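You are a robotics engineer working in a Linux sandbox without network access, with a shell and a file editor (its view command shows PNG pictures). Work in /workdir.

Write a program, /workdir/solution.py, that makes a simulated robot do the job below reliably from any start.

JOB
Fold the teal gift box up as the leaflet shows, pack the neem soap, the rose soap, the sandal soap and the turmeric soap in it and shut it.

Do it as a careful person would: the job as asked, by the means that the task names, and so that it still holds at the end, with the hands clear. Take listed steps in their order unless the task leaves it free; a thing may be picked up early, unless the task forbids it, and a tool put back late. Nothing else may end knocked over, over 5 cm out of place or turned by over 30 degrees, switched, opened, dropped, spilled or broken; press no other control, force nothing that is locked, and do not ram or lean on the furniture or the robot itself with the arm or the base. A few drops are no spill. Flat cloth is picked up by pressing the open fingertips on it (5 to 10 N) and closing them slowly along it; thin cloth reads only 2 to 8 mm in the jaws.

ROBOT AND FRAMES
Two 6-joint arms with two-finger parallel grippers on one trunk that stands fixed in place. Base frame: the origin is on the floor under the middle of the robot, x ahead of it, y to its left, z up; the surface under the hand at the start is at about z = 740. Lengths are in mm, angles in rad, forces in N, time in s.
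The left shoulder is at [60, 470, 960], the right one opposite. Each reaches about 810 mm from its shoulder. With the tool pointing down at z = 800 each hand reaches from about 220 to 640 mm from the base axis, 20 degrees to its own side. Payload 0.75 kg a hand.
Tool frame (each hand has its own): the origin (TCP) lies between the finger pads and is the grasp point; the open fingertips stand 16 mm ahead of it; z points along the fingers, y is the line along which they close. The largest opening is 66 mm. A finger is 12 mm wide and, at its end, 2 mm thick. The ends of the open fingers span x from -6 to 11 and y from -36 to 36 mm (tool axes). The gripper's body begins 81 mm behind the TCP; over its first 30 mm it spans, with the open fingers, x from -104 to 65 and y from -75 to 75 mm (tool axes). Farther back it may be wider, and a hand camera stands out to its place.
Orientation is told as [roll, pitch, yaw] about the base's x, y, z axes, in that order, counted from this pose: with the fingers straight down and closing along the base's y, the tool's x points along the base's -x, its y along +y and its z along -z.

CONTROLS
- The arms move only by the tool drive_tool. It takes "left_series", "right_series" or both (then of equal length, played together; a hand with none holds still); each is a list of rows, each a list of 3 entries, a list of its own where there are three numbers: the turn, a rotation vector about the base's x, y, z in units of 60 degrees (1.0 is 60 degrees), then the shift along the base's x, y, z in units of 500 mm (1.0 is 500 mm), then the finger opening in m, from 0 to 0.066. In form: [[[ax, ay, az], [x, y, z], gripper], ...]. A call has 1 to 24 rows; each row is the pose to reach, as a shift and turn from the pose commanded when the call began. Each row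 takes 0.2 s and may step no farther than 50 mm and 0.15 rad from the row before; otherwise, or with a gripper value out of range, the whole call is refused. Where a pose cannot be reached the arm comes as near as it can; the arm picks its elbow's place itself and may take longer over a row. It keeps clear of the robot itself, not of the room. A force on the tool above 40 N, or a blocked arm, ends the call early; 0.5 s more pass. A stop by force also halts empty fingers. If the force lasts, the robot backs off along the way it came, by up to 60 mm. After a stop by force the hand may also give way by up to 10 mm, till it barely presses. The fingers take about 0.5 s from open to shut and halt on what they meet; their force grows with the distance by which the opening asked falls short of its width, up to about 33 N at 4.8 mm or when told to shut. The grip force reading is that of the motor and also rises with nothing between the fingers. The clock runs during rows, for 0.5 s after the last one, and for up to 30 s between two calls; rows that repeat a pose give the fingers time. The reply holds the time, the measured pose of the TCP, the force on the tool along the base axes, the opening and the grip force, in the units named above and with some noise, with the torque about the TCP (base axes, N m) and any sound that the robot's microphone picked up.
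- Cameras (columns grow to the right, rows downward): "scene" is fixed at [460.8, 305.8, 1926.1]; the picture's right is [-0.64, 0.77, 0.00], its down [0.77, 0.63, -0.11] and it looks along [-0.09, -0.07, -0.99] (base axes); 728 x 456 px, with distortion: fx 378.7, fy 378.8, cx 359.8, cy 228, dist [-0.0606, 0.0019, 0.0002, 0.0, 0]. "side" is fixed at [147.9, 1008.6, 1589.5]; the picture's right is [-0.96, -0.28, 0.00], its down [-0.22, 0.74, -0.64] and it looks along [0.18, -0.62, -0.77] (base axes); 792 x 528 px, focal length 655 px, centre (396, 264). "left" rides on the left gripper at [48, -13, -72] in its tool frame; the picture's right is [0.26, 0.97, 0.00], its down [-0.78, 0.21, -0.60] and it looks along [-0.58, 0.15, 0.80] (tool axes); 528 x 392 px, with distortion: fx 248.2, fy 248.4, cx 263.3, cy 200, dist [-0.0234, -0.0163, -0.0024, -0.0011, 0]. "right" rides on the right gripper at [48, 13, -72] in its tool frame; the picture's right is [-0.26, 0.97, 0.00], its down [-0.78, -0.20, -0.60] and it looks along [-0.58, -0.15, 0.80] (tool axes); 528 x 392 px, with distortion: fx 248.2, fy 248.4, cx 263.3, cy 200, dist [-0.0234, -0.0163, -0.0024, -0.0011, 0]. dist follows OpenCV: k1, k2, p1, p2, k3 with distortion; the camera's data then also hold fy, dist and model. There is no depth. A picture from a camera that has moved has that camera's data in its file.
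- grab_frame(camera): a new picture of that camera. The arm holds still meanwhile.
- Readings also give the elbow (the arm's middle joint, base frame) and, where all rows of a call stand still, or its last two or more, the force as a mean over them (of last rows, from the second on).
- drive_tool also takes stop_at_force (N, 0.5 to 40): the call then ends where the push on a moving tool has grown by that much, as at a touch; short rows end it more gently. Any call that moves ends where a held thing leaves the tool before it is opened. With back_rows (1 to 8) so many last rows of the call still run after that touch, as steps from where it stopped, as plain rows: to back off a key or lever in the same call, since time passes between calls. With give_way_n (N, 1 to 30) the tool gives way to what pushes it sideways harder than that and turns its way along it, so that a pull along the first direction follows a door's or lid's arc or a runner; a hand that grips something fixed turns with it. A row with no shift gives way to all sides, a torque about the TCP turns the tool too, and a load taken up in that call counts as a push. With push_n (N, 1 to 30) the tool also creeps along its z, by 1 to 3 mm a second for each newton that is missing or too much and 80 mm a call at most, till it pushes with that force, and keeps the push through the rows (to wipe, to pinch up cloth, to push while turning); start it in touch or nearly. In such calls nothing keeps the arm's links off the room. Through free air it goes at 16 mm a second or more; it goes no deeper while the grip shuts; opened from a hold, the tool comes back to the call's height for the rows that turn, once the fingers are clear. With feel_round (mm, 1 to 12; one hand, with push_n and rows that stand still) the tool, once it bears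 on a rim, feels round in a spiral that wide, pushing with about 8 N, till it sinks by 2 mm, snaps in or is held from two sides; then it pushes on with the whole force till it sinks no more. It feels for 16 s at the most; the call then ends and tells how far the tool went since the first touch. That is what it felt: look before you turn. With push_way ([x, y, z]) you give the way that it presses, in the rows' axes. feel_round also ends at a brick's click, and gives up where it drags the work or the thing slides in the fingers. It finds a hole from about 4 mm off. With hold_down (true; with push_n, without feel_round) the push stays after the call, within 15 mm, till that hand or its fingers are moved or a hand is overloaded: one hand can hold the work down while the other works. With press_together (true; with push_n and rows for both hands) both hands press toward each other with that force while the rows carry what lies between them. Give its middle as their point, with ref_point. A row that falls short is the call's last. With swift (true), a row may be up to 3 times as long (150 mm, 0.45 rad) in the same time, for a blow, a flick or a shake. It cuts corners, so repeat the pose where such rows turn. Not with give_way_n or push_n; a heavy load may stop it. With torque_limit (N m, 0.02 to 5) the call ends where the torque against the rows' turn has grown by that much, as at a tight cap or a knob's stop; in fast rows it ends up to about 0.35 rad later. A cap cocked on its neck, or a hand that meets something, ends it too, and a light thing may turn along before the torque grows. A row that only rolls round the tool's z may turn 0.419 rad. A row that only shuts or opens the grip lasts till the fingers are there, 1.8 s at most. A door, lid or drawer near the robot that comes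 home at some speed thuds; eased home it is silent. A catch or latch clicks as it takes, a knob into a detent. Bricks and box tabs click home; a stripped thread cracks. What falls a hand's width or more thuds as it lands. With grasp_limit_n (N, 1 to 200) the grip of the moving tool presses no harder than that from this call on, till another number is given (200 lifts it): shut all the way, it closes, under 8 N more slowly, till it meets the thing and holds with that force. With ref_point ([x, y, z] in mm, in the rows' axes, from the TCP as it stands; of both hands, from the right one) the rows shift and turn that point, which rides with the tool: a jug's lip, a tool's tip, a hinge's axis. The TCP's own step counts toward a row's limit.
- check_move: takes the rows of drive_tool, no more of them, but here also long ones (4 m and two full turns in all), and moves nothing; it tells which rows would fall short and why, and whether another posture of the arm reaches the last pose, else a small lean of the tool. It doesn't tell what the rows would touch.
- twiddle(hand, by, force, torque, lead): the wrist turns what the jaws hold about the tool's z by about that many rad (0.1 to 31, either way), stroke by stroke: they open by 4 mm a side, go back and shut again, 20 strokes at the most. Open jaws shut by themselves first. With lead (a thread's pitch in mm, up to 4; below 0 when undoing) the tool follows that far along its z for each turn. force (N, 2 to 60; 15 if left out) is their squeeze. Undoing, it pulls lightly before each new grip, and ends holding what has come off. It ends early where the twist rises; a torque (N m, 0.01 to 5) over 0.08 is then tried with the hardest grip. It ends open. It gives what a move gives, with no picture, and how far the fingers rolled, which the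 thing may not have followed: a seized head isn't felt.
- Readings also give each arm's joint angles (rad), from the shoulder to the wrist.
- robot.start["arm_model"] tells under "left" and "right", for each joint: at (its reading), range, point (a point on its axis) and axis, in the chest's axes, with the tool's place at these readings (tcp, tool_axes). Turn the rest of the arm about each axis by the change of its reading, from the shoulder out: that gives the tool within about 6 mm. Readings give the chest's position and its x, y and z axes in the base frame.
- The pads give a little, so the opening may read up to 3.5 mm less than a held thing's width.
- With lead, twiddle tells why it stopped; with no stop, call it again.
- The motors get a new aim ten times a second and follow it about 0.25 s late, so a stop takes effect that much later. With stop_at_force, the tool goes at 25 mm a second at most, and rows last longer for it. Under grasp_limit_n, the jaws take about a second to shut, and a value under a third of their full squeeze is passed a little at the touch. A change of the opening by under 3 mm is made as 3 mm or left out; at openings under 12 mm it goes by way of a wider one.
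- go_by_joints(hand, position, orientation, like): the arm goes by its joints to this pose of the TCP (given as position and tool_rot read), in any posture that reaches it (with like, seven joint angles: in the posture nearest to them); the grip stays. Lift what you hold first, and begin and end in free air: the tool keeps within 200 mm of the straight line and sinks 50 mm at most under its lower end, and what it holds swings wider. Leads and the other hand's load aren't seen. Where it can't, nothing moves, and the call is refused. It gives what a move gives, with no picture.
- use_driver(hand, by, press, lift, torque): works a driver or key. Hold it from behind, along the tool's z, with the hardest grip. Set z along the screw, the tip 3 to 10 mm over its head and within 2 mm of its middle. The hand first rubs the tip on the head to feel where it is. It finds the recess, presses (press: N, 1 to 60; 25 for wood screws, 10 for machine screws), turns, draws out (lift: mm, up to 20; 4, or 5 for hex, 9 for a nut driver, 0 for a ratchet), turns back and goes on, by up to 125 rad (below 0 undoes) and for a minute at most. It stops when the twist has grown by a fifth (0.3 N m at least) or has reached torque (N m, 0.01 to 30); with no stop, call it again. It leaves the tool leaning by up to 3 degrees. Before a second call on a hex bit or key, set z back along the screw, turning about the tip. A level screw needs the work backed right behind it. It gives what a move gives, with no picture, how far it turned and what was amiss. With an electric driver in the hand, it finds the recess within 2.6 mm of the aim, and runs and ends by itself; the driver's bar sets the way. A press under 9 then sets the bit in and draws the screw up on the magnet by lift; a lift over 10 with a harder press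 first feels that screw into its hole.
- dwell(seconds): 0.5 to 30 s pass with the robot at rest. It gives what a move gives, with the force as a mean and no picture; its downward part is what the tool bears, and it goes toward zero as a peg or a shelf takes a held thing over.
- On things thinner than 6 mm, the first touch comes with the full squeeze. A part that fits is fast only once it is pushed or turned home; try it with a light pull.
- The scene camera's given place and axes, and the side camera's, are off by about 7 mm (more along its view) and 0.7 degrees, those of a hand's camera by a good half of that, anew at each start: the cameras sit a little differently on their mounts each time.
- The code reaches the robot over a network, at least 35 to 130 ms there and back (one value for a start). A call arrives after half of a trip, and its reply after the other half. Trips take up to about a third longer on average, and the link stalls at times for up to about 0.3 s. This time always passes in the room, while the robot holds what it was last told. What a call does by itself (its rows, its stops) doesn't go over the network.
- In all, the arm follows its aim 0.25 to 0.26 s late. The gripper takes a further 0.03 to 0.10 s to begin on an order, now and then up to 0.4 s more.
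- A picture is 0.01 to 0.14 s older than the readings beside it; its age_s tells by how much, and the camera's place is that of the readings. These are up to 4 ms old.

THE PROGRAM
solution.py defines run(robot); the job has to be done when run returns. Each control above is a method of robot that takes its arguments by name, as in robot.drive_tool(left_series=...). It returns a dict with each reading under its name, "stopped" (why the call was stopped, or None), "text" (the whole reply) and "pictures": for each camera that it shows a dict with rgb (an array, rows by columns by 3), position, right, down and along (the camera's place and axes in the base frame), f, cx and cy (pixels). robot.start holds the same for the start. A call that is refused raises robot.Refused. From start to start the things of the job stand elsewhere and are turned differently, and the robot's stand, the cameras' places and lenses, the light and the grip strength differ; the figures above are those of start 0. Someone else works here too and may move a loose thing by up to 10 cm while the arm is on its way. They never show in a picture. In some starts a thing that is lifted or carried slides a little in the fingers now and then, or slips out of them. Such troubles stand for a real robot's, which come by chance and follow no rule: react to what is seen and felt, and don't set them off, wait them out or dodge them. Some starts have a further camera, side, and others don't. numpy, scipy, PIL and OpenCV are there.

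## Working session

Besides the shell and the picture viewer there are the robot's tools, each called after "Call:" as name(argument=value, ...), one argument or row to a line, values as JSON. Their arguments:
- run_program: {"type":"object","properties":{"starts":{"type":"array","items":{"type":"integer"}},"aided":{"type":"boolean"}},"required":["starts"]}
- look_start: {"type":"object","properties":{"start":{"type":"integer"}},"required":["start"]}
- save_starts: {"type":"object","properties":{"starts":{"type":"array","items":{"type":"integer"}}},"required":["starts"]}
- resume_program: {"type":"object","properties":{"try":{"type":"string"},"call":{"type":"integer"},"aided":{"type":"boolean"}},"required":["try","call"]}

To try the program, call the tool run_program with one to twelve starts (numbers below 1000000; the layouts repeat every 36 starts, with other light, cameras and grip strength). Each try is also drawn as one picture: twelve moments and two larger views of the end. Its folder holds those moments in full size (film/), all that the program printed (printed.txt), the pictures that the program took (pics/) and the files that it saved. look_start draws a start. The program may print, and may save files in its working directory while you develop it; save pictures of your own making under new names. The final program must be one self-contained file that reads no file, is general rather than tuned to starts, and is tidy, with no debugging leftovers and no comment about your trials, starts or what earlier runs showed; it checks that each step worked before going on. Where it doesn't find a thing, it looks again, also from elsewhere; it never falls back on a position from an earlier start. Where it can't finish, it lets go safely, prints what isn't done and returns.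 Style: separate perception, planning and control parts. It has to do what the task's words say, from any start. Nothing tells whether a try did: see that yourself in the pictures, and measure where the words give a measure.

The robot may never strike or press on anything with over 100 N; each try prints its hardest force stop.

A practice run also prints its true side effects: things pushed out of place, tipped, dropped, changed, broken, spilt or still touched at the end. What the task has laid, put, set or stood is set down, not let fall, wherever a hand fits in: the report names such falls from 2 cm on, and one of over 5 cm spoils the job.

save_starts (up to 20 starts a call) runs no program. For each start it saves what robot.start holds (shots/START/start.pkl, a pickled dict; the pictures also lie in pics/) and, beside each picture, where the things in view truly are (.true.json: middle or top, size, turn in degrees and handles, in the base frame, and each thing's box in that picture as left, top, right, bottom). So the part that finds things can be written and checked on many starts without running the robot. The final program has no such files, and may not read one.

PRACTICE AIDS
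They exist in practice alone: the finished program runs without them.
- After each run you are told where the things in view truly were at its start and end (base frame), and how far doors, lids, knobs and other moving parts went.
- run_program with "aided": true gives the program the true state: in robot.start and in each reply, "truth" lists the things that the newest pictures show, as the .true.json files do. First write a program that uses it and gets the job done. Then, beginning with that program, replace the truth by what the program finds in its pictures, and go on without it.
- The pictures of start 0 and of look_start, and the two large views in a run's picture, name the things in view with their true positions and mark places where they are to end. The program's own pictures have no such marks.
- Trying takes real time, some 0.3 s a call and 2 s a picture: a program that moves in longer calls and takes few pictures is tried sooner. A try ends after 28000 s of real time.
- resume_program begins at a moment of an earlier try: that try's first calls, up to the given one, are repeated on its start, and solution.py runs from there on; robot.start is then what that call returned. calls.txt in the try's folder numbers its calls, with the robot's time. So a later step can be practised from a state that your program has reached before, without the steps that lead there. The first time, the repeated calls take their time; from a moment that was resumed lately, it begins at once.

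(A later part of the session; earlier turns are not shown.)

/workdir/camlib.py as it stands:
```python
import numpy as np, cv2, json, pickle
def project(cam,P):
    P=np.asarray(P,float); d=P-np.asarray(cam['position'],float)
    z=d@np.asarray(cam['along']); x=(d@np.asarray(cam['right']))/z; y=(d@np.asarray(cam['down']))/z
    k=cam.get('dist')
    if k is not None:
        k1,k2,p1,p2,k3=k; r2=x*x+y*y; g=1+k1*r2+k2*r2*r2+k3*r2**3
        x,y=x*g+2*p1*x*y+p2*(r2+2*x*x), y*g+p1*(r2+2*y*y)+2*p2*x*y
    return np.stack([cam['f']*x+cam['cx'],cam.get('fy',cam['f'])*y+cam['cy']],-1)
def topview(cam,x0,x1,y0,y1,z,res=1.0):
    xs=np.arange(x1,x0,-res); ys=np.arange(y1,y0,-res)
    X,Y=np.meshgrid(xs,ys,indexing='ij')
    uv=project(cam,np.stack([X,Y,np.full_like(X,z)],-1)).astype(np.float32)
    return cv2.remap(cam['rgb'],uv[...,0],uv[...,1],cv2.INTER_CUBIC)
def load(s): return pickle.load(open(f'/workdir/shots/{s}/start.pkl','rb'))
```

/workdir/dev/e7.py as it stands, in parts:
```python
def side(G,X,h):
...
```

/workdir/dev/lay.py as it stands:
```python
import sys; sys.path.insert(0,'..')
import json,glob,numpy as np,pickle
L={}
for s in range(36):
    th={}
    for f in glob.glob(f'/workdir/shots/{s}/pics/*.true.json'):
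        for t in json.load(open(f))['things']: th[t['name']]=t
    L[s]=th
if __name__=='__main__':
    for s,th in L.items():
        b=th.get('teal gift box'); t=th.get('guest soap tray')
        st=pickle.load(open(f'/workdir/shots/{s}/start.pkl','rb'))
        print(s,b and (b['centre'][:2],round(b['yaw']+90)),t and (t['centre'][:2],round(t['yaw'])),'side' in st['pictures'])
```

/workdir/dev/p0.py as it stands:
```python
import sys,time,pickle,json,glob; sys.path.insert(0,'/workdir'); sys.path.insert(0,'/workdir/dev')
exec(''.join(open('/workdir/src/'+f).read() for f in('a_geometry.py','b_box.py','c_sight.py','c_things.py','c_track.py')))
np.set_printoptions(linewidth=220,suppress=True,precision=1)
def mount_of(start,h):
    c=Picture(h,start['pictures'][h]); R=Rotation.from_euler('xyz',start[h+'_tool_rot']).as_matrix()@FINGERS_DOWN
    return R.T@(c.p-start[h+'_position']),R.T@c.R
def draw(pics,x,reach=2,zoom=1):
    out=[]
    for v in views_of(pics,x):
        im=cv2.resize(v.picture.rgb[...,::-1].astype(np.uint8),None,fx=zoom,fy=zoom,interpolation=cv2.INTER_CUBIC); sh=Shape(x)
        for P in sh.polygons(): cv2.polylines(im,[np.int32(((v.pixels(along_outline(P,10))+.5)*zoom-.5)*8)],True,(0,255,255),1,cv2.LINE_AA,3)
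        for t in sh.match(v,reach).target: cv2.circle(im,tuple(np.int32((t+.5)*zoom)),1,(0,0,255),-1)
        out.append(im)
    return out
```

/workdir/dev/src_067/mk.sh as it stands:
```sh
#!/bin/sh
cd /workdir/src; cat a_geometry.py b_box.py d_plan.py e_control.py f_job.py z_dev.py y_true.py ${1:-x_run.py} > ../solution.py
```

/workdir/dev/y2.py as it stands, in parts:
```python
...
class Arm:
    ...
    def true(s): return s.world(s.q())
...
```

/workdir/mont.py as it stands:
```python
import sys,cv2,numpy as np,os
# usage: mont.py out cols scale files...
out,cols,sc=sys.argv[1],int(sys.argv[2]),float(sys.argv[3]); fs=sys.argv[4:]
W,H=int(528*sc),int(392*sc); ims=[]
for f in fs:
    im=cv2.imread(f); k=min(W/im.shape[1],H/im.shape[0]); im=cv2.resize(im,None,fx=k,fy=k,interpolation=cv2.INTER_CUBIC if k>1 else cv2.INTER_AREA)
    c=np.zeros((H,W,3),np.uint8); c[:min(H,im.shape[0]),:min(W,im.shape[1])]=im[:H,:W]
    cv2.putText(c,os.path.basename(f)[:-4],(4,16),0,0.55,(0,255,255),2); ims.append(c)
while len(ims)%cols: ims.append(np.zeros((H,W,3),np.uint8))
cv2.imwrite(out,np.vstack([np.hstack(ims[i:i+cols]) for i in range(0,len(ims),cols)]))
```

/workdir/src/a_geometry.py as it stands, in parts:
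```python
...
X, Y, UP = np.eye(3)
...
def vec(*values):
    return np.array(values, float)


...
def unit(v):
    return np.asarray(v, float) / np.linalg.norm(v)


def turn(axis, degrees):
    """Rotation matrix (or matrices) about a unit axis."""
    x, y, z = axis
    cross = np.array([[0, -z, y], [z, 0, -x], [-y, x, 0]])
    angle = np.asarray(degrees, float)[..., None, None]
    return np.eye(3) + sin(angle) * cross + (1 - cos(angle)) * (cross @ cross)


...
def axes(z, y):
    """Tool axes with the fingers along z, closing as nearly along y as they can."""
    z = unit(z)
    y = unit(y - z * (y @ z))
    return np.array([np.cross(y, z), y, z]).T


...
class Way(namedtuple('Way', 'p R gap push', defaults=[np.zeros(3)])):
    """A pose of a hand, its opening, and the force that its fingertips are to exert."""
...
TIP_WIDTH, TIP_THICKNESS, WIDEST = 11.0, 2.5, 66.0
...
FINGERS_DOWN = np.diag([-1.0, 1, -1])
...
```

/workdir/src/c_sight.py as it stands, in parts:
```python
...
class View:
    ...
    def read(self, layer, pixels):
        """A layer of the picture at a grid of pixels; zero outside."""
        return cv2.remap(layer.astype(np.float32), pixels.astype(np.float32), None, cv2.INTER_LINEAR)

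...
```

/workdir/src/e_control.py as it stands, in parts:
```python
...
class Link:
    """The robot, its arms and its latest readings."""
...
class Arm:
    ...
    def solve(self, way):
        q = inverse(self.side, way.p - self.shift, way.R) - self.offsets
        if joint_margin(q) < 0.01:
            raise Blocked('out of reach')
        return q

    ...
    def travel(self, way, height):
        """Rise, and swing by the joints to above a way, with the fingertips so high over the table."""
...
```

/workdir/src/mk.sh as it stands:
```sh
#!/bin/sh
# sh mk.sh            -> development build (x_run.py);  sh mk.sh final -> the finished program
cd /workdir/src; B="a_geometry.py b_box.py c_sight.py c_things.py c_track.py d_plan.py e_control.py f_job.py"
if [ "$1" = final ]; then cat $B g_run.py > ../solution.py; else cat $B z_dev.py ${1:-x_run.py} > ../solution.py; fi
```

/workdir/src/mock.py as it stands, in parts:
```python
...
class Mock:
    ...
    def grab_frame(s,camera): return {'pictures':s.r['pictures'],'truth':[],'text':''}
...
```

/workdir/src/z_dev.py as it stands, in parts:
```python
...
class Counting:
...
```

```bash
cd /workdir && cat runs/068_start19/log.txt; cat runs/068_start33/log.txt; cat runs/069*/printed.txt
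```

```text
== clearing the work place
6 t8 cal [276 112 -30] e [1.2 0.4 0.1] 370/2  4.8s
6 t8 cal [274 112 -30] e [-0.6  0.9  0.1] 372/2  0.5s
21 t33 cal [279 112 -30] e [ 4.7  0.4 -0. ] 426/1  0.8s
21 t33 cal [279 110 -30] e [ 4.2 -1.  -0. ] 713/7  1.2s
   errors [  1.  -1.   5.  -1.   1.  -2.  -0.  -0.   0.   0.   0.  -0.   2.   3.   2.  -0.  -8. -24.   1.  -1.   0.  -2.  -0.  -0.  -7.   2.  -5.  25.  -8.  22.]
  tray [ 402. -270.   22.] [ 0. -0.  0.]
  slide_tray [ 402. -350.   22.  460. -350.   22.]
   touch right -0.5 err [0.9, 0.3, 0.5]
31 t60 look [279 110 -30] e [ 4.2 -1.1 -0. ] 428/1  0.3s
  tray [ 460. -348.   20.] [ 2. -0. -1.]
  slide [340.  40. -30.]
   hover 34 left [ 4.  -2.3  0.5] 11/0 
   touch left -0.6 err [0.2, -0.5, 0.5]
44 t79 look [335  44 -30] e [ 3.8  0.3 -0.2] 393/3  0.3s
90 t164 cal [331  47 -30] e [-0.8  3.2  0.1] 462/3  0.8s
90 t164 cal [329  47 -29] e [-2.5  3.4  0.8] 996/52  3.2s
   errors [  2.  -0.   9.  -0.   7. -15.  -2.   1.   0. -14.  -1.  -1.  13.  -0.  19.  -3.  -1. -28.  -1.  -2.   1.  -5.   0.   1.   8.   4. -12.  23.  -1.  21.]
== folding the sides up
  prise left [-35. 102.] 1
   hover 93 left [-3.   0.1 -0.3] 61/4 
   touch left 2.4 err [-1.6, 1.0, 0.5]
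   widths 60.8 66.0
   widths 44.5 66.0
107 t196 look [321  40 -30] e [-1.8  3.4  1. ] 424/3  ls=23(24) 0.7s
  bend left [-35. 102.] 1
   hover 110 left [-2.5 -0.5 -0.3] 56/2 
   touch left 2.3 err [-0.2, -0.2, 0.5]
   widths 46.5 66.0
121 t219 look [317  34 -30] e [-2.2  3.1  1. ] 399/4  ls=38(39) 0.8s
  bend left [-35. 102.] 1
   hover 124 left [-2.6 -0.2 -0.3] 57/0 
   touch left 2.1 err [2.0, -1.1, 0.5]
   widths 12.0 66.0
135 t245 look [314  27 -31] e [-2.1  2.9  0.8] 367/3  ls=81(80) 0.6s
  bend left [-35. 102.] 1
   hover 138 left [-2.6 -0.1 -0.3] 33/2 
   touch left 1.6 err [0.6, 0.2, 0.5]
  !! 142 ['l'] stopped in row 21 (left hand): the force on the tool passed its limit  []
   blocked in bend stopped in row 21 (left hand): the force on the tool passed its limit at 40 N (the readings are from after the stop); the commanded pose is now the measured one
  free_hands
147 t266 look [302 -13 -24] e [-1.2  2.7  1.4] 355/2  ls=82 lfe=0(-6) 0.9s
  carry [370. -50.  25.]
   hover 150 left [-1.5 -1.4 -0.2] 17/0 
   pinch 1.8 32.7
160 t292 look [367 -46  24] e [-1.7  4.7  0.9] 328/3  0.3s
   OVERRIDE pose
  prise right [ -35. -102.] 1
   hover 164 right [-2.7  4.   0.4] 35/5 
   touch right -2.0 err [-0.6, -0.8, 0.5]
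   widths 65.5 48.5
177 t318 look [367 -43  24] e [-1.   5.3  1.1] 356/2  rs=0(0) 0.9s
   OVERRIDE pose
  prise right [ -35. -102.] 1
   hover 181 right [-0.2  3.1 -0.2] 21/6 
   touch right -2.1 err [2.2, -0.6, 0.5]
   widths 65.5 53.0
   widths 65.5 20.8
195 t354 look [367 -35  21] e [-0.9  5.   1. ] 372/1  rs=5(5) 0.8s
   OVERRIDE pose
  prise right [ -35. -102.] 1
   hover 199 right [-0.1  3.5 -0.1] 17/3 
   touch right -0.9 err [1.9, 2.2, 0.5]
   widths 65.5 55.8
   widths 65.5 44.2
214 t390 look [366 -32  20] e [-1.2  4.7  0.9] 325/2  rs=26(26) 0.8s
   OVERRIDE pose
  bend right [ -35. -102.] 1
   hover 218 right [-0.7  4.1  0.2] 23/1 
   touch right -0.6 err [1.1, 1.7, 0.5]
  !! 222 ['r'] stopped in row 16 (right hand): the force on the tool passed its limit []
   blocked in bend stopped in row 16 (right hand): the force on the tool passed its limit at 40 N (the readings are from after the stop); the commanded pose is now the measured one
  free_hands
228 t416 look [367 -18  18] e [-0.7  5.1  1.2] 302/2  rs=32(32) 0.8s
   OVERRIDE pose
  carry [370. -50.  25.]
   hover 231 left [ 0.1 -2.  -0.2] 6/29 
   pinch 1.8 33.3
240 t439 look [365 -46  23] e [-0.9  5.4  0.9] 294/3  0.4s
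   OVERRIDE pose
  bend right [ -35. -102.] -1
   hover 243 right [0.8 5.5 0.8] 37/2 
   touch right -0.9 err [0.1, -0.4, 0.5]
  !! 247 ['r'] stopped in row 14 (right hand): the force on the tool passed its limit []
   blocked in bend stopped in row 14 (right hand): the force on the tool passed its limit at 40 N (the readings are from after the stop); the commanded pose is now the measured one
  free_hands
252 t458 look [364 -32  22] e [-0.5  5.3  0.9] 318/2  rs=36(36) 0.5s
   OVERRIDE pose
  bend right [ -35. -102.] 1
   hover 256 right [-0.2  4.1  0.1] 20/1 
   touch right -0.8 err [1.5, -0.2, 0.5]
   widths 65.5 11.8
268 t492 look [363 -26  21] e [-0.2  5.4  1.1] 342/2  rs=72(73) 0.7s
   OVERRIDE pose
  bend right [ -35. -102.] 1
   hover 272 right [0.8 4.2 0.1] 22/2 
   touch right -0.9 err [2.1, 0.6, 0.5]
  !! 277 [] stopped (right hand): the force on the tool passed its limit at 40 N ( []
   widths 65.5 15.0
284 t522 look [365 -16  20] e [-0.5  5.2  1.2] 327/0  rs=78(79) 0.9s
   OVERRIDE pose
  carry [370. -50.  25.]
   hover 287 right [ 2.3 -0.   0.1] 5/24 
   pinch 2.0 33.0
296 t542 look [373 -49  24] e [-0.4  4.7  1.3] 343/4  0.3s
   OVERRIDE pose
  bend right [ -35. -102.] 1
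   hover 300 right [0.2 2.3 0.4] 14/2 
   touch right -0.8 err [1.2, -1.2, 0.5]
   widths 65.5 14.5
313 t578 look [368 -32  23] e [-0.3  4.5  0.9] 361/2  rs=80(81) 0.8s
   OVERRIDE pose
  bend right [ -35. -102.] 1
   hover 317 right [1.  0.8 0.2] 16/5 
   touch right -0.8 err [0.0, 0.3, 0.5]
  !! 321 ['r'] stopped in row 21 (right hand): the force on the tool passed its limit []
   blocked in bend stopped in row 21 (right hand): the force on the tool passed its limit at 40 N (the readings are from after the stop); the commanded pose is now the measured one
  free_hands
327 t605 look [365   3  17] e [-1.4  4.6  0.8] 348/1  rs=81 0.8s
   OVERRIDE pose
  carry [370. -50.  25.]
   hover 330 right [1.3 3.5 1.2] 26/4 
   pinch 1.8 33.2
339 t624 look [370 -51  25] e [-0.9  4.7  1.3] 338/3  0.2s
   OVERRIDE pose
  bend right [ -35. -102.] 1
   hover 343 right [-0.3  3.4  0.1] 21/11 
   touch right -0.9 err [1.1, 1.3, 0.5]
   widths 65.5 16.2
355 t659 look [368 -46  25] e [-0.2  4.7  1. ] 320/4  rs=85(86) rfe=0(-11) 0.7s
   OVERRIDE pose
   OVERRIDE right front ear
== clearing the work place
  !! 2 ['r'] stopped in row 12 (right hand): the arm was blocked; the commanded pos []
UNFINISHED stopped in row 12 (right hand): the arm was blocked; the commanded pose is now the measured one
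['time: 6.6', 'right_position: [332.7, -245.6, 1100.5]', 'right_tool_rot: [-0.024, 0.029, 0.719]', 'right_force: [-11.1, -12.5, -13.1]', 'right_moment: [0.29, -0.24, 0.07]', 'right_width: 65.9', 'right_grip_force: 0.0', 'right_joint angles: [0.702, 0.007, 0.0, 1.428, -0.024, 1.737, -0.021]', 'right_elbow: [106.9, -429.9, 1259.9]', "right joints allow a turn about the tool's z of: [2.967, -2.967]", 'the right forearm leant on something, up to 12 N', 'stops so far: 1', 'stopped in row 12 (right hand): the arm was blocked; the commanded pose is now the measured one']
['time: 8.2', 'right_position: [323.2, -288.3, 1092.2]', 'right_tool_rot: [-0.007, 0.056, 0.906]', 'right_force: [-10.7, -9.0, -11.4]', 'right_moment: [0.25, -0.2, 0.02]', 'right_width: 65.9', 'right_grip_force: 0.0', 'right_joint angles: [0.618, -0.093, 0.0, 1.571, -0.024, 1.716, -0.291]', 'right_elbow: [85.9, -451.9, 1263.9]', "right joints allow a turn about the tool's z of: [3.316, -2.618]", 'the right forearm leant on something, up to 24 N', 'stops so far: 2', 'stopped in row 6 (right hand): the arm was blocked; the commanded pose is now the measured one']
```

```bash
cd /workdir && ls runs/069_start33/pics runs/069_start33/film; python3 -c "
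import cv2,glob
fs=sorted(glob.glob('runs/069_start33/pics/*.png')); print(fs)
ims=[cv2.imread(f) for f in fs if 'side' in f or 'scene' in f][-2:]
ims=[cv2.resize(i,None,fx=1000/i.shape[1],fy=1000/i.shape[1],interpolation=cv2.INTER_CUBIC) for i in ims]
import numpy as np
cv2.imwrite('/tmp/a.png',np.vstack(ims))
"
```

```text
runs/069_start33/film:
00_0s.png
01_0s.png
02_7s.png
03_7s.png
04_7s.png
05_7s.png
06_8s.png
07_8s.png
08_8s.png
09_8s.png
10_8s.png
11_8s.png

runs/069_start33/pics:
005_side.json
005_side.png
006_scene.json
006_scene.png
['runs/069_start33/pics/005_side.png', 'runs/069_start33/pics/006_scene.png']
```

View /tmp/a.png

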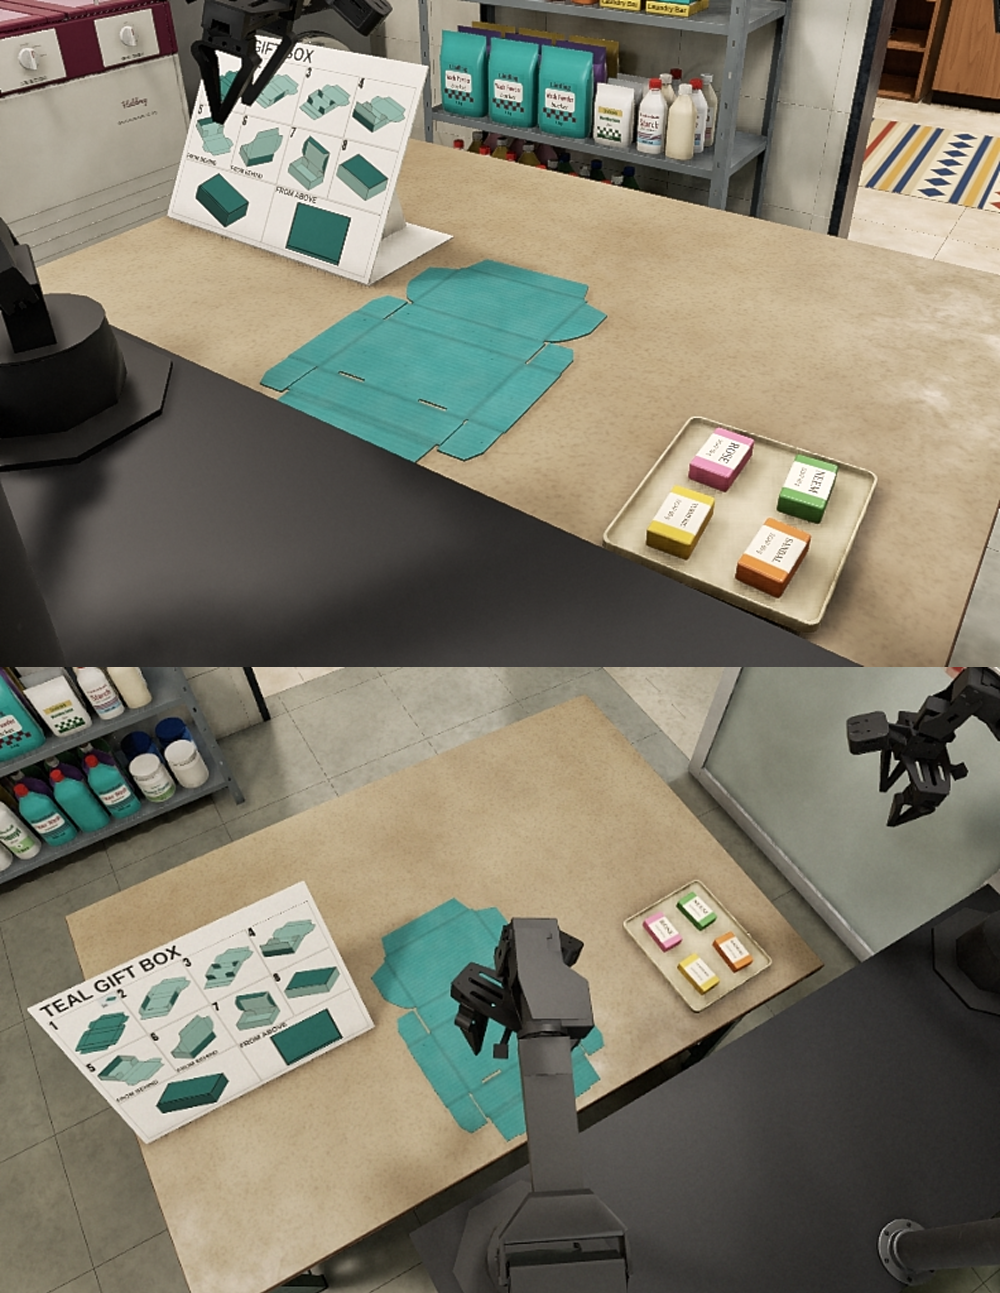

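```bash
cd /workdir && python3 -c "
import pickle,numpy as np
np.set_printoptions(suppress=True,precision=0,linewidth=200)
for s in range(36):
    st=pickle.load(open(f'shots/{s}/start.pkl','rb')); P=st['pictures']
    print(s,'scene',np.array(P['scene']['position']),'side',np.array(P['side']['position']) if 'side' in P else None,'R',np.array(st['right_position']),'elb',np.array(st['right_elbow']), 'L',np.array(st['left_position']))
"
```

```text
0 scene [ 461.  306. 1926.] side [ 148. 1009. 1590.] R [ 312. -167. 1060.] elb [ 122. -396. 1250.] L [ 330.  128. 1030.]
1 scene [ 584.  550. 1840.] side [ -14. 1141. 1241.] R [ 359. -216. 1052.] elb [ 132. -409. 1251.] L [ 333.  122. 1030.]
2 scene [  28.  142. 1785.] side [  25. 1189. 1246.] R [ 338. -105. 1004.] elb [ 158. -341. 1219.] L [ 402.  305. 1014.]
3 scene [ 444.  478. 2059.] side [ 238. 1256. 1091.] R [ 357. -679. 1033.] elb [ 119. -511. 1257.] L [ 308.  174. 1064.]
4 scene [ 673.  312. 1894.] side [-207. -574. 1285.] R [ 359. -215. 1066.] elb [ 133. -408. 1250.] L [340.  99. 996.]
5 scene [ 588.  296. 1869.] side [  88. 1151. 1085.] R [ 390. -265. 1055.] elb [ 138. -422. 1252.] L [ 351.   46. 1029.]
6 scene [-126.   22. 1497.] side [1478. -182. 1344.] R [ 326. -139. 1059.] elb [ 139. -371. 1238.] L [ 319.  154. 1059.]
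7 scene [ 551.  351. 1878.] side [ -41. 1047. 1244.] R [ 406. -290. 1039.] elb [ 141. -428. 1252.] L [ 289.   25. 1062.]
8 scene [ 680.  248. 1834.] side [ -35. 1110. 1236.] R [ 324. -144. 1052.] elb [ 137. -375. 1240.] L [ 344.   84. 1039.]
9 scene [ 623.  294. 1861.] side [ 101. 1029. 1274.] R [ 352. -309. 1007.] elb [  95. -450. 1263.] L [ 354.   20. 1000.]
10 scene [1003. -365. 1501.] side [ -34.   -8. 1889.] R [ 361. -428.  996.] elb [  74. -468. 1266.] L [289.  -9. 946.]
11 scene [ 392.  720. 2162.] side [-204. -517. 1234.] R [ 320. -153. 1054.] elb [ 131. -383. 1244.] L [392. 146. 947.]
12 scene [ 467.  440. 1851.] side [ 135. 1100. 1258.] R [ 310. -171. 1078.] elb [ 120. -399. 1251.] L [ 324.  144. 1055.]
13 scene [ 921.  444. 1662.] side [  48. 1218. 1257.] R [343. -86. 990.] elb [ 167. -325. 1207.] L [ 381.  277. 1054.]
14 scene [ 517.  350. 1879.] side [   6. 1128. 1182.] R [ 370. -195.  994.] elb [ 150. -390. 1241.] L [ 327.  137. 1017.]
15 scene [ 504.  433. 1864.] side [ -97.  998. 1309.] R [ 387. -223. 1026.] elb [ 150. -402. 1244.] L [ 332.  124. 1026.]
16 scene [ 657.  382. 1815.] side [ 180. 1252. 1193.] R [ 286.  -51. 1065.] elb [ 148. -307. 1203.] L [ 374.  188. 1006.]
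17 scene [ 341.  469. 1842.] side [ 132. 1100. 1140.] R [ 410. -234.  987.] elb [ 167. -398. 1237.] L [ 341.   96. 1012.]
18 scene [ 583.  680. 2136.] side [ -50.  197. 1812.] R [ 329. -131. 1007.] elb [ 144. -363. 1234.] L [ 364.  207. 1006.]
19 scene [ 465.  390. 1904.] side [ 130. 1113. 1299.] R [ 344. -238. 1037.] elb [ 114. -426. 1258.] L [347.  66. 975.]
20 scene [ 575.  316. 1883.] side [ 109. 1188. 1106.] R [ 340. -244. 1021.] elb [ 110. -430. 1259.] L [ 348.   67. 1003.]
21 scene [ 626.  394. 1873.] side [-206. -528. 1308.] R [ 431. -299. 1003.] elb [ 164. -422. 1244.] L [ 289.   23. 1051.]
22 scene [ 620.  389. 1871.] side [ 237. 1199. 1082.] R [ 439. -272.  978.] elb [ 180. -407. 1234.] L [ 272.  100. 1066.]
23 scene [ 407.  415. 1908.] side [ -82. -410. 1332.] R [ 325. -140.  999.] elb [ 140. -370. 1238.] L [ 321.  150. 1056.]
24 scene [-114.  390. 2119.] side [-133. -495. 1290.] R [ 354. -224. 1026.] elb [ 126. -414. 1253.] L [ 275.   93. 1062.]
25 scene [ 510.  279. 1920.] side [ -42. 1019. 1250.] R [ 424. -397. 1002.] elb [ 137. -455. 1255.] L [289.   7. 945.]
26 scene [-106.  235. 2158.] side [  84. 1131. 1064.] R [ 364. -206. 1036.] elb [ 140. -401. 1247.] L [ 279.   80. 1067.]
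27 scene [ 415.  309. 1890.] side [ -39. 1122. 1209.] R [ 328. -133. 1017.] elb [ 143. -365. 1235.] L [ 329.  131. 1039.]
28 scene [ 312.  458. 1850.] side [ 103. 1079. 1286.] R [ 325. -141. 1044.] elb [ 138. -373. 1239.] L [376. 183. 975.]
29 scene [ 758.  208. 1801.] side [ 197. 1202. 1077.] R [ 342.  -92. 1024.] elb [ 165. -330. 1211.] L [ 318.  156. 1042.]
30 scene [ 452.  358. 1892.] side [ 122. 1152. 1089.] R [ 366. -203. 1015.] elb [ 143. -398. 1245.] L [ 337.  108. 1033.]
31 scene [ 503.  323. 1848.] side [-120. -218. 1616.] R [ 376. -182.  981.] elb [ 160. -379. 1234.] L [ 331.  127. 1050.]
32 scene [ -10.  222. 1843.] side [  26.  951. 1577.] R [ 330. -127.  988.] elb [ 148. -358. 1231.] L [ 366.  203. 1051.]
33 scene [  53.  540. 1827.] side [-278. -261. 1313.] R [ 287.  -40. 1068.] elb [ 153. -293. 1192.] L [ 392.  344. 1030.]
34 scene [ 452.  382. 1857.] side [ 175. 1196. 1091.] R [ 337. -107.  978.] elb [ 159. -341. 1219.] L [ 323.  147. 1040.]
35 scene [ 342.  308. 1877.] side [ -20. 1124. 1108.] R [ 309. -174. 1076.] elb [ 118. -401. 1252.] L [348.  66. 971.]
```

```bash
cd /workdir && python3 mont.py /tmp/a.png 3 0.8 shots/1/pics/*side.png shots/2/pics/*side.png shots/3/pics/*side.png shots/5/pics/*side.png shots/13/pics/*side.png shots/16/pics/*side.png shots/6/pics/*side.png shots/22/pics/*side.png shots/29/pics/*side.png
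```

```text
(no output)
```

View /tmp/a.png

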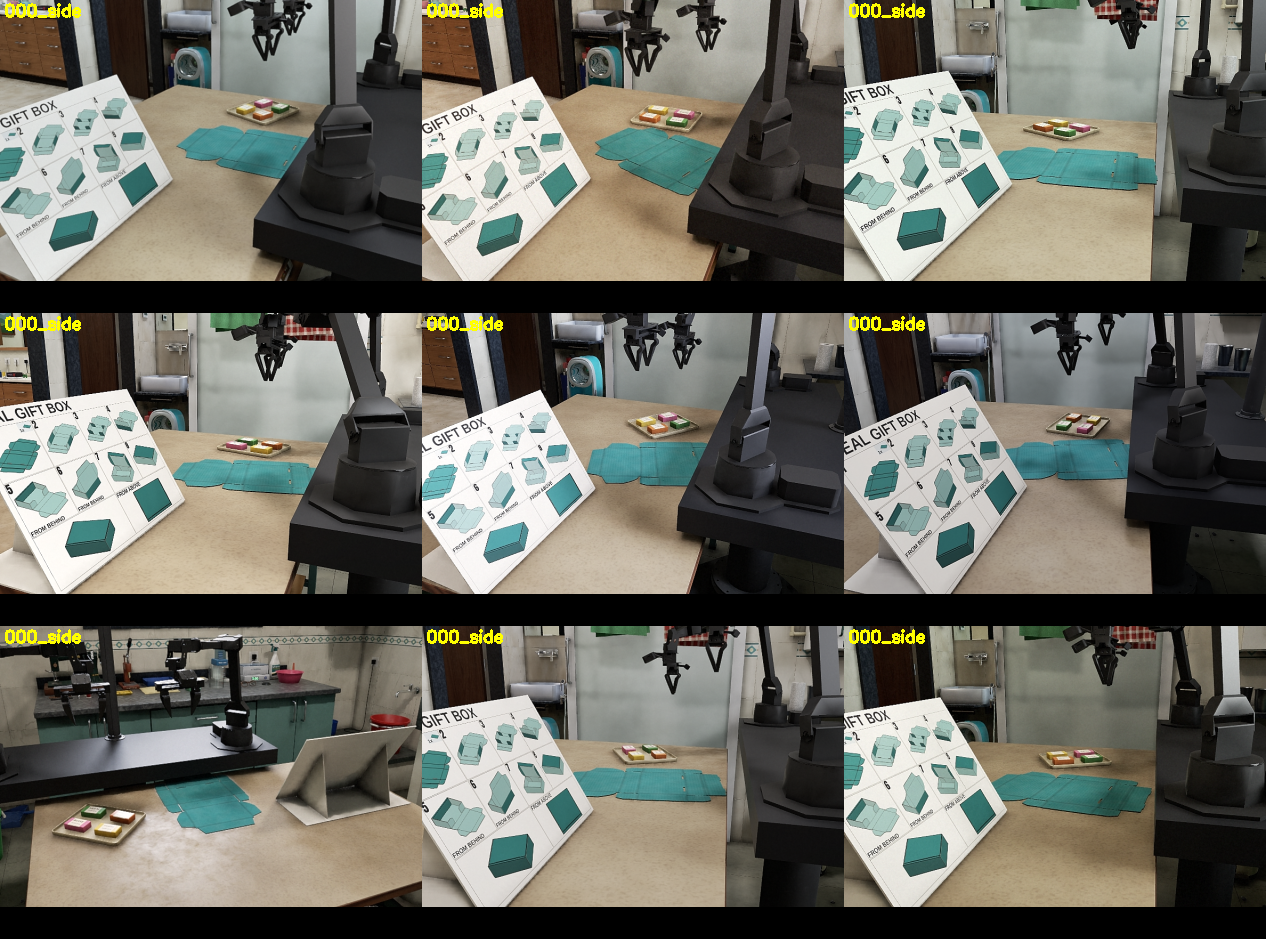

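```bash
cd /workdir && cat dev/p7.py | head -30; python3 -c "
import cv2,numpy as np,glob
ims=[]
for s in (3,5,22,29,30,34):
    im=cv2.imread(glob.glob(f'shots/{s}/pics/*side.png')[0]); print(s,im.shape); ims.append(cv2.resize(im[:90,250:700],None,fx=2.4,fy=2.4,interpolation=cv2.INTER_CUBIC))
cv2.imwrite('/tmp/a.png',np.vstack(ims))
"; python3 -c "
import json,glob
for f in glob.glob('/workdir/shots/33/pics/*.true.json'):
    print(f,[(t['name'],t.get('centre')) for t in json.load(open(f))['things'] if 'gift' not in t['name']])
"
```

```text
exec(open('/workdir/dev/p0.py').read())
from lay import L; import camlib
T=[];o=[];U=0
for s in range(36):
    st=camlib.load(s); pic=Picture('scene',st['pictures']['scene']); v=View(pic,np.zeros(6)); r=Room(v); b=L[s]['teal gift box']['centre']
    o.append((s,int(r.near),int(r.right),int(r.right-b[1]))); im=from_above(v,pic.rgb[...,0])[...,None]*0+v.read(pic.rgb,v.pixels(GRID))[...,::-1]
    im[(r.from_stand>0)&(r.from_stand<7)]=0,0,255; im[np.abs(r.on_table(GRID))<2]=0,255,0; T.append(im[::-1,::-1]); U=U+(r.from_stand==0)
print(o); U=np.dstack([np.clip(U*30+(U>0)*60,0,255)]*3).astype(np.float32); U[::25]=U[:,5::25]=(255,0,0); T[-1]=U[::-1,::-1]
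cv2.imwrite('/tmp/m.png',cv2.resize(np.vstack([np.hstack(T[i:i+6]) for i in range(0,36,6)]),None,fx=.8,fy=.8,interpolation=cv2.INTER_AREA))
3 (528, 792, 3)
5 (528, 792, 3)
22 (528, 792, 3)
29 (528, 792, 3)
30 (528, 792, 3)
34 (528, 792, 3)
/workdir/shots/33/pics/000_side.true.json [('neem soap', [429.0, -127.0, 754.0]), ('rose soap', [425.0, -43.0, 754.0]), ('sandal soap', [325.0, -132.0, 754.0]), ('turmeric soap', [321.0, -48.0, 754.0])]
/workdir/shots/33/pics/000_scene.true.json [('neem soap', [429.0, -127.0, 754.0]), ('rose soap', [425.0, -43.0, 754.0]), ('sandal soap', [325.0, -132.0, 754.0]), ('turmeric soap', [321.0, -48.0, 754.0])]
/workdir/shots/33/pics/000_right.true.json [('neem soap', [429.0, -127.0, 754.0]), ('rose soap', [425.0, -43.0, 754.0]), ('sandal soap', [325.0, -132.0, 754.0]), ('turmeric soap', [321.0, -48.0, 754.0])]
/workdir/shots/33/pics/000_left.true.json [('neem soap', [429.0, -127.0, 754.0]), ('rose soap', [425.0, -43.0, 754.0]), ('sandal soap', [325.0, -132.0, 754.0]), ('turmeric soap', [321.0, -48.0, 754.0])]
```

View /tmp/a.png

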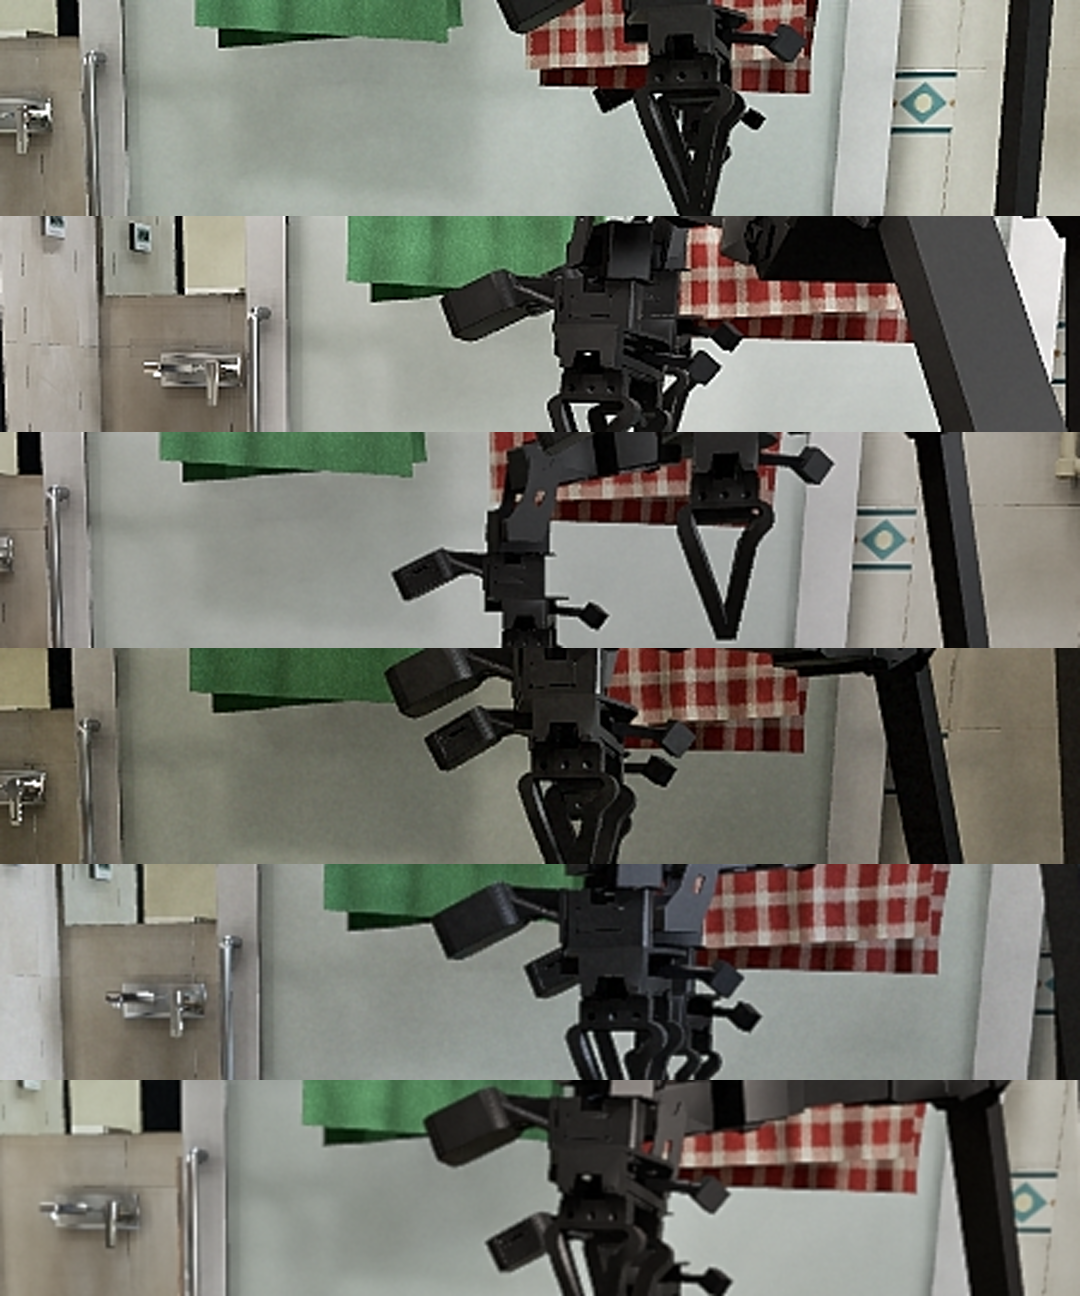

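```bash
cd /workdir && python3 mont.py /tmp/a.png 2 1 shots/2/pics/*scene.png shots/24/pics/*scene.png shots/26/pics/*scene.png shots/33/pics/*scene.png shots/11/pics/*scene.png shots/18/pics/*scene.png; cd dev; python3 p7.py
```

```text
[(0, 160, -400, -615), (1, 140, -392, -530), (2, 208, -324, -584), (3, 228, -312, -583), (4, 208, -424, -576), (5, 156, -428, -515), (6, 224, -336, -569), (7, 180, -420, -485), (8, 168, -384, -579), (9, 180, -468, -517), (10, 200, -488, -522), (11, 168, -384, -527), (12, 168, -428, -586), (13, 156, -336, -562), (14, 224, -360, -562), (15, 164, -436, -608), (16, 176, -308, -542), (17, 184, -472, -570), (18, 172, -404, -601), (19, 164, -436, -548), (20, 156, -388, -544), (21, 224, -424, -529), (22, 212, -384, -533), (23, 216, -328, -607), (24, 196, -440, -569), (25, 172, -484, -570), (26, 168, -432, -581), (27, 168, -332, -524), (28, 192, -448, -592), (29, 172, -392, -611), (30, 200, -404, -566), (31, 164, -392, -593), (32, 196, -364, -563), (33, 228, -272, -591), (34, 168, -416, -586), (35, 164, -436, -589)][ WARN:0@3.810] global loadsave.cpp:1063 imwrite_ Unsupported depth image for selected encoder is fallbacked to CV_8U.
```

View /tmp/a.png

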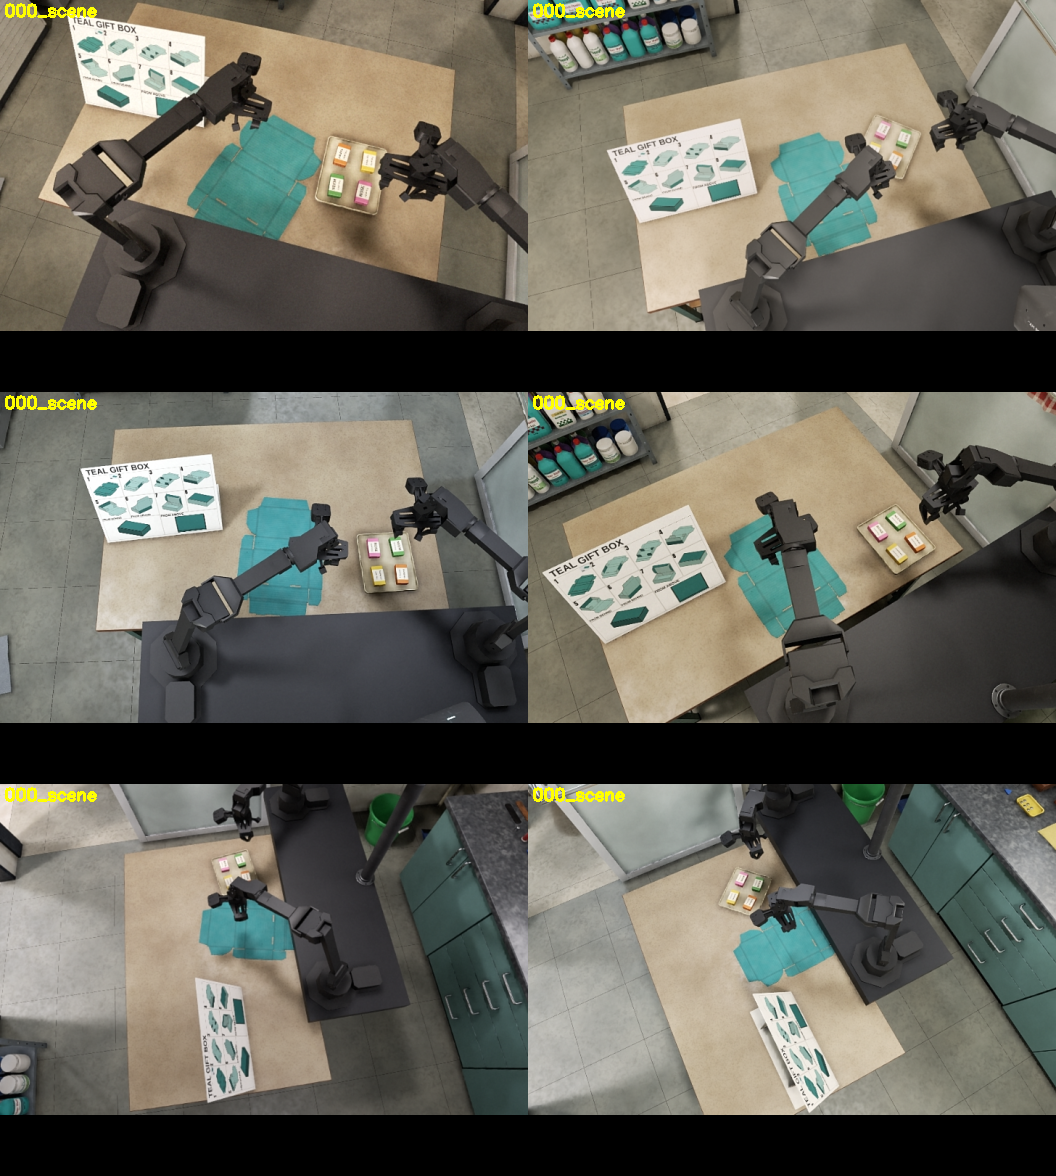

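```bash
cd /workdir/dev && cat > p9.py <<'E'
exec(open('/workdir/dev/p0.py').read())
import camlib
E={3:(228,-312),5:(156,-428),22:(212,-384),29:(172,-392),30:(200,-404),34:(168,-416),33:(228,-272),11:(168,-384),18:(172,-404),24:(196,-440)}
def ray(s,cam,px):
    d=camlib.load(s)['pictures'][cam]; K=np.array([[d['f'],0,d['cx']],[0,d.get('fy',d['f']),d['cy']],[0,0,1.]])
    n=cv2.undistortPoints(np.array([[px]],float),K,np.array(d.get('dist',[0]*5),float))[0,0]
    return vec(*d['position'])-vec(*E[s],0),unit(vec(*d['right'])*n[0]+vec(*d['down'])*n[1]+d['along'])
def tri(rs):
    A=sum(np.eye(3)-np.outer(d,d) for p,d in rs); b=sum((np.eye(3)-np.outer(d,d))@p for p,d in rs); x=np.linalg.solve(A,b); return x,[round(np.linalg.norm(np.cross(x-p,d))) for p,d in rs]
z=lambda a,b:(250+a/2.4,b/2.4)
print('red far corner',tri([ray(3,'side',z(527,67)),ray(22,'side',z(492,70)),ray(33,'scene',(689,11))]))
print('red near corner',tri([ray(3,'side',z(810,93)),ray(29,'side',z(804,104)),ray(30,'side',z(938,110)),ray(34,'side',z(917,112))]))
print('green far',tri([ray(s,'side',z(*p)) for s,p in ((3,(218,47)),(5,(372,87)),(22,(183,50)),(29,(213,64)),(30,(349,66)),(34,(325,65)))]))
for s,px in ((11,(139*728/528,(838-784)*728/528)),(18,((622-528)*728/528,(888-784)*728/528))):
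    p,d=ray(s,'scene',px); print('door foot',p-d*p[2]/d[2])
E
python3 p9.py
```

```text
red far corner (array([ 270.7, -218.5, 1153.6]), [19, 47, 64])
red near corner (array([   5. , -398.4, 1149.8]), [11, 23, 13, 22])
green far (array([ 497.1,  109.2, 1170.6]), [1, 15, 30, 21, 44, 20])
door foot [ 931.4 -707.8    0. ]
door foot [ 954.2 -631.9    0. ]
```

```bash
cd /workdir/src && cat > x_run.py <<'E'
def run(robot):
    link = Link(Counting(robot)); arm, left = link.arms['right'], link.arms['left']
    arm.travel(Way(vec(330, -200, 1090), turn(UP, 35) @ FINGERS_DOWN, WIDEST), 170)
    for p, z in (((330, 130, 1180), (0, -1, 0.2)), ((520, 100, 1200), (-0.45, -1, 0.3))):
        z = unit(vec(*z)); R = axes(z, np.cross(UP, z))
        try: left.travel(Way(vec(*p), R, WIDEST), 170)
        except Blocked as why: print(why)
        robot.grab_frame(camera='left')
E
sh mk.sh
```

```text
(no output)
```

Call:
run_program(
  starts=[33],
  aided=true,
)

```text
start 33: the program ran to its end; ended at 15 s after 6 calls; force stops 0; side effects: none; picture: runs/070_start33/film.png
truly, at the start (base frame, mm): teal gift box middle [409.0, 319.0, 741.0], turned -86.0 degrees; neem soap middle [429.0, -127.0, 754.0], turned -174.0 degrees; teal gift box inside top [411.0, 319.0, 743.0], turned -86.0 degrees; rose soap middle [425.0, -43.0, 754.0], turned -179.0 degrees; sandal soap middle [325.0, -132.0, 754.0], turned 179.0 degrees; turmeric soap middle [321.0, -48.0, 754.0], turned -175.0 degrees; teal gift box front wall middle [318.0, 313.0, 741.0], turned to -0.0 degrees (shut 90.0, open 0.0); teal gift box left side middle [401.0, 445.0, 741.0], turned to 0.0 degrees (shut 90.0, open 0.0); teal gift box wall top middle [291.0, 312.0, 741.0], turned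 to -0.0 degrees (shut 90.0, open 0.0); teal gift box back wall middle [500.0, 325.0, 741.0], turned to -0.0 degrees (shut 90.0, open 0.0); teal gift box left front ear middle [308.0, 438.0, 741.0], turned to -0.0 degrees (shut 90.0, open 0.0); teal gift box inner wall middle [264.0, 310.0, 741.0], turned to -0.0 degrees (shut 90.0, open 0.0); teal gift box left back ear middle [491.0, 450.0, 741.0], turned to 0.0 degrees (shut 90.0, open 0.0); teal gift box right side middle [417.0, 194.0, 741.0], turned to 0.0 degrees (shut 90.0, open 0.0); teal gift box right front ear middle [325.0, 188.0, 741.0], turned to -0.0 degrees (shut 90.0, open 0.0); teal gift box right back ear middle [507.0, 200.0, 741.0], turned to 0.0 degrees (shut 90.0, open 0.0)
truly, at the end (base frame, mm): teal gift box middle [409.0, 319.0, 741.0], turned -86.0 degrees; neem soap middle [429.0, -127.0, 754.0], turned -174.0 degrees; teal gift box inside top [411.0, 319.0, 743.0], turned -86.0 degrees; rose soap middle [425.0, -43.0, 754.0], turned -179.0 degrees; sandal soap middle [325.0, -132.0, 754.0], turned 179.0 degrees; turmeric soap middle [321.0, -48.0, 754.0], turned -175.0 degrees; guest soap tray middle [375.0, -88.0, 747.0], turned 93.0 degrees
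truly, parts that move: teal gift box front wall turns from 90 (shut) to 0 (open) degrees: -0 at the start, -0 to -0 on the way, -0 at the end; teal gift box left side turns from 90 (shut) to 0 (open) degrees: 0 at the start, 0 to 0 on the way, 0 at the end; teal gift box wall top turns from 90 (shut) to 0 (open) degrees: -0 at the start, -0 to -0 on the way, -0 at the end; teal gift box back wall turns from 90 (shut) to 0 (open) degrees: -0 at the start, -0 to -0 on the way, -0 at the end; teal gift box left front ear turns from 90 (shut) to 0 (open) degrees: -0 at the start, -0 to -0 on the way, -0 at the end; teal gift box inner wall turns from 90 (shut) to 0 (open) degrees: -0 at the start, -0 to -0 on the way, -0 at the end; teal gift box left back ear turns from 90 (shut) to 0 (open) degrees: 0 at the start, 0 to 0 on the way, 0 at the end; teal gift box right side turns from 90 (shut) to 0 (open) degrees: 0 at the start, 0 to 0 on the way, 0 at the end
```

```bash
cd /workdir && python3 mont.py /tmp/a.png 2 1.4 runs/070_start33/pics/*left.png; cat runs/070_start33/printed.txt
```

```text
(no output)
```

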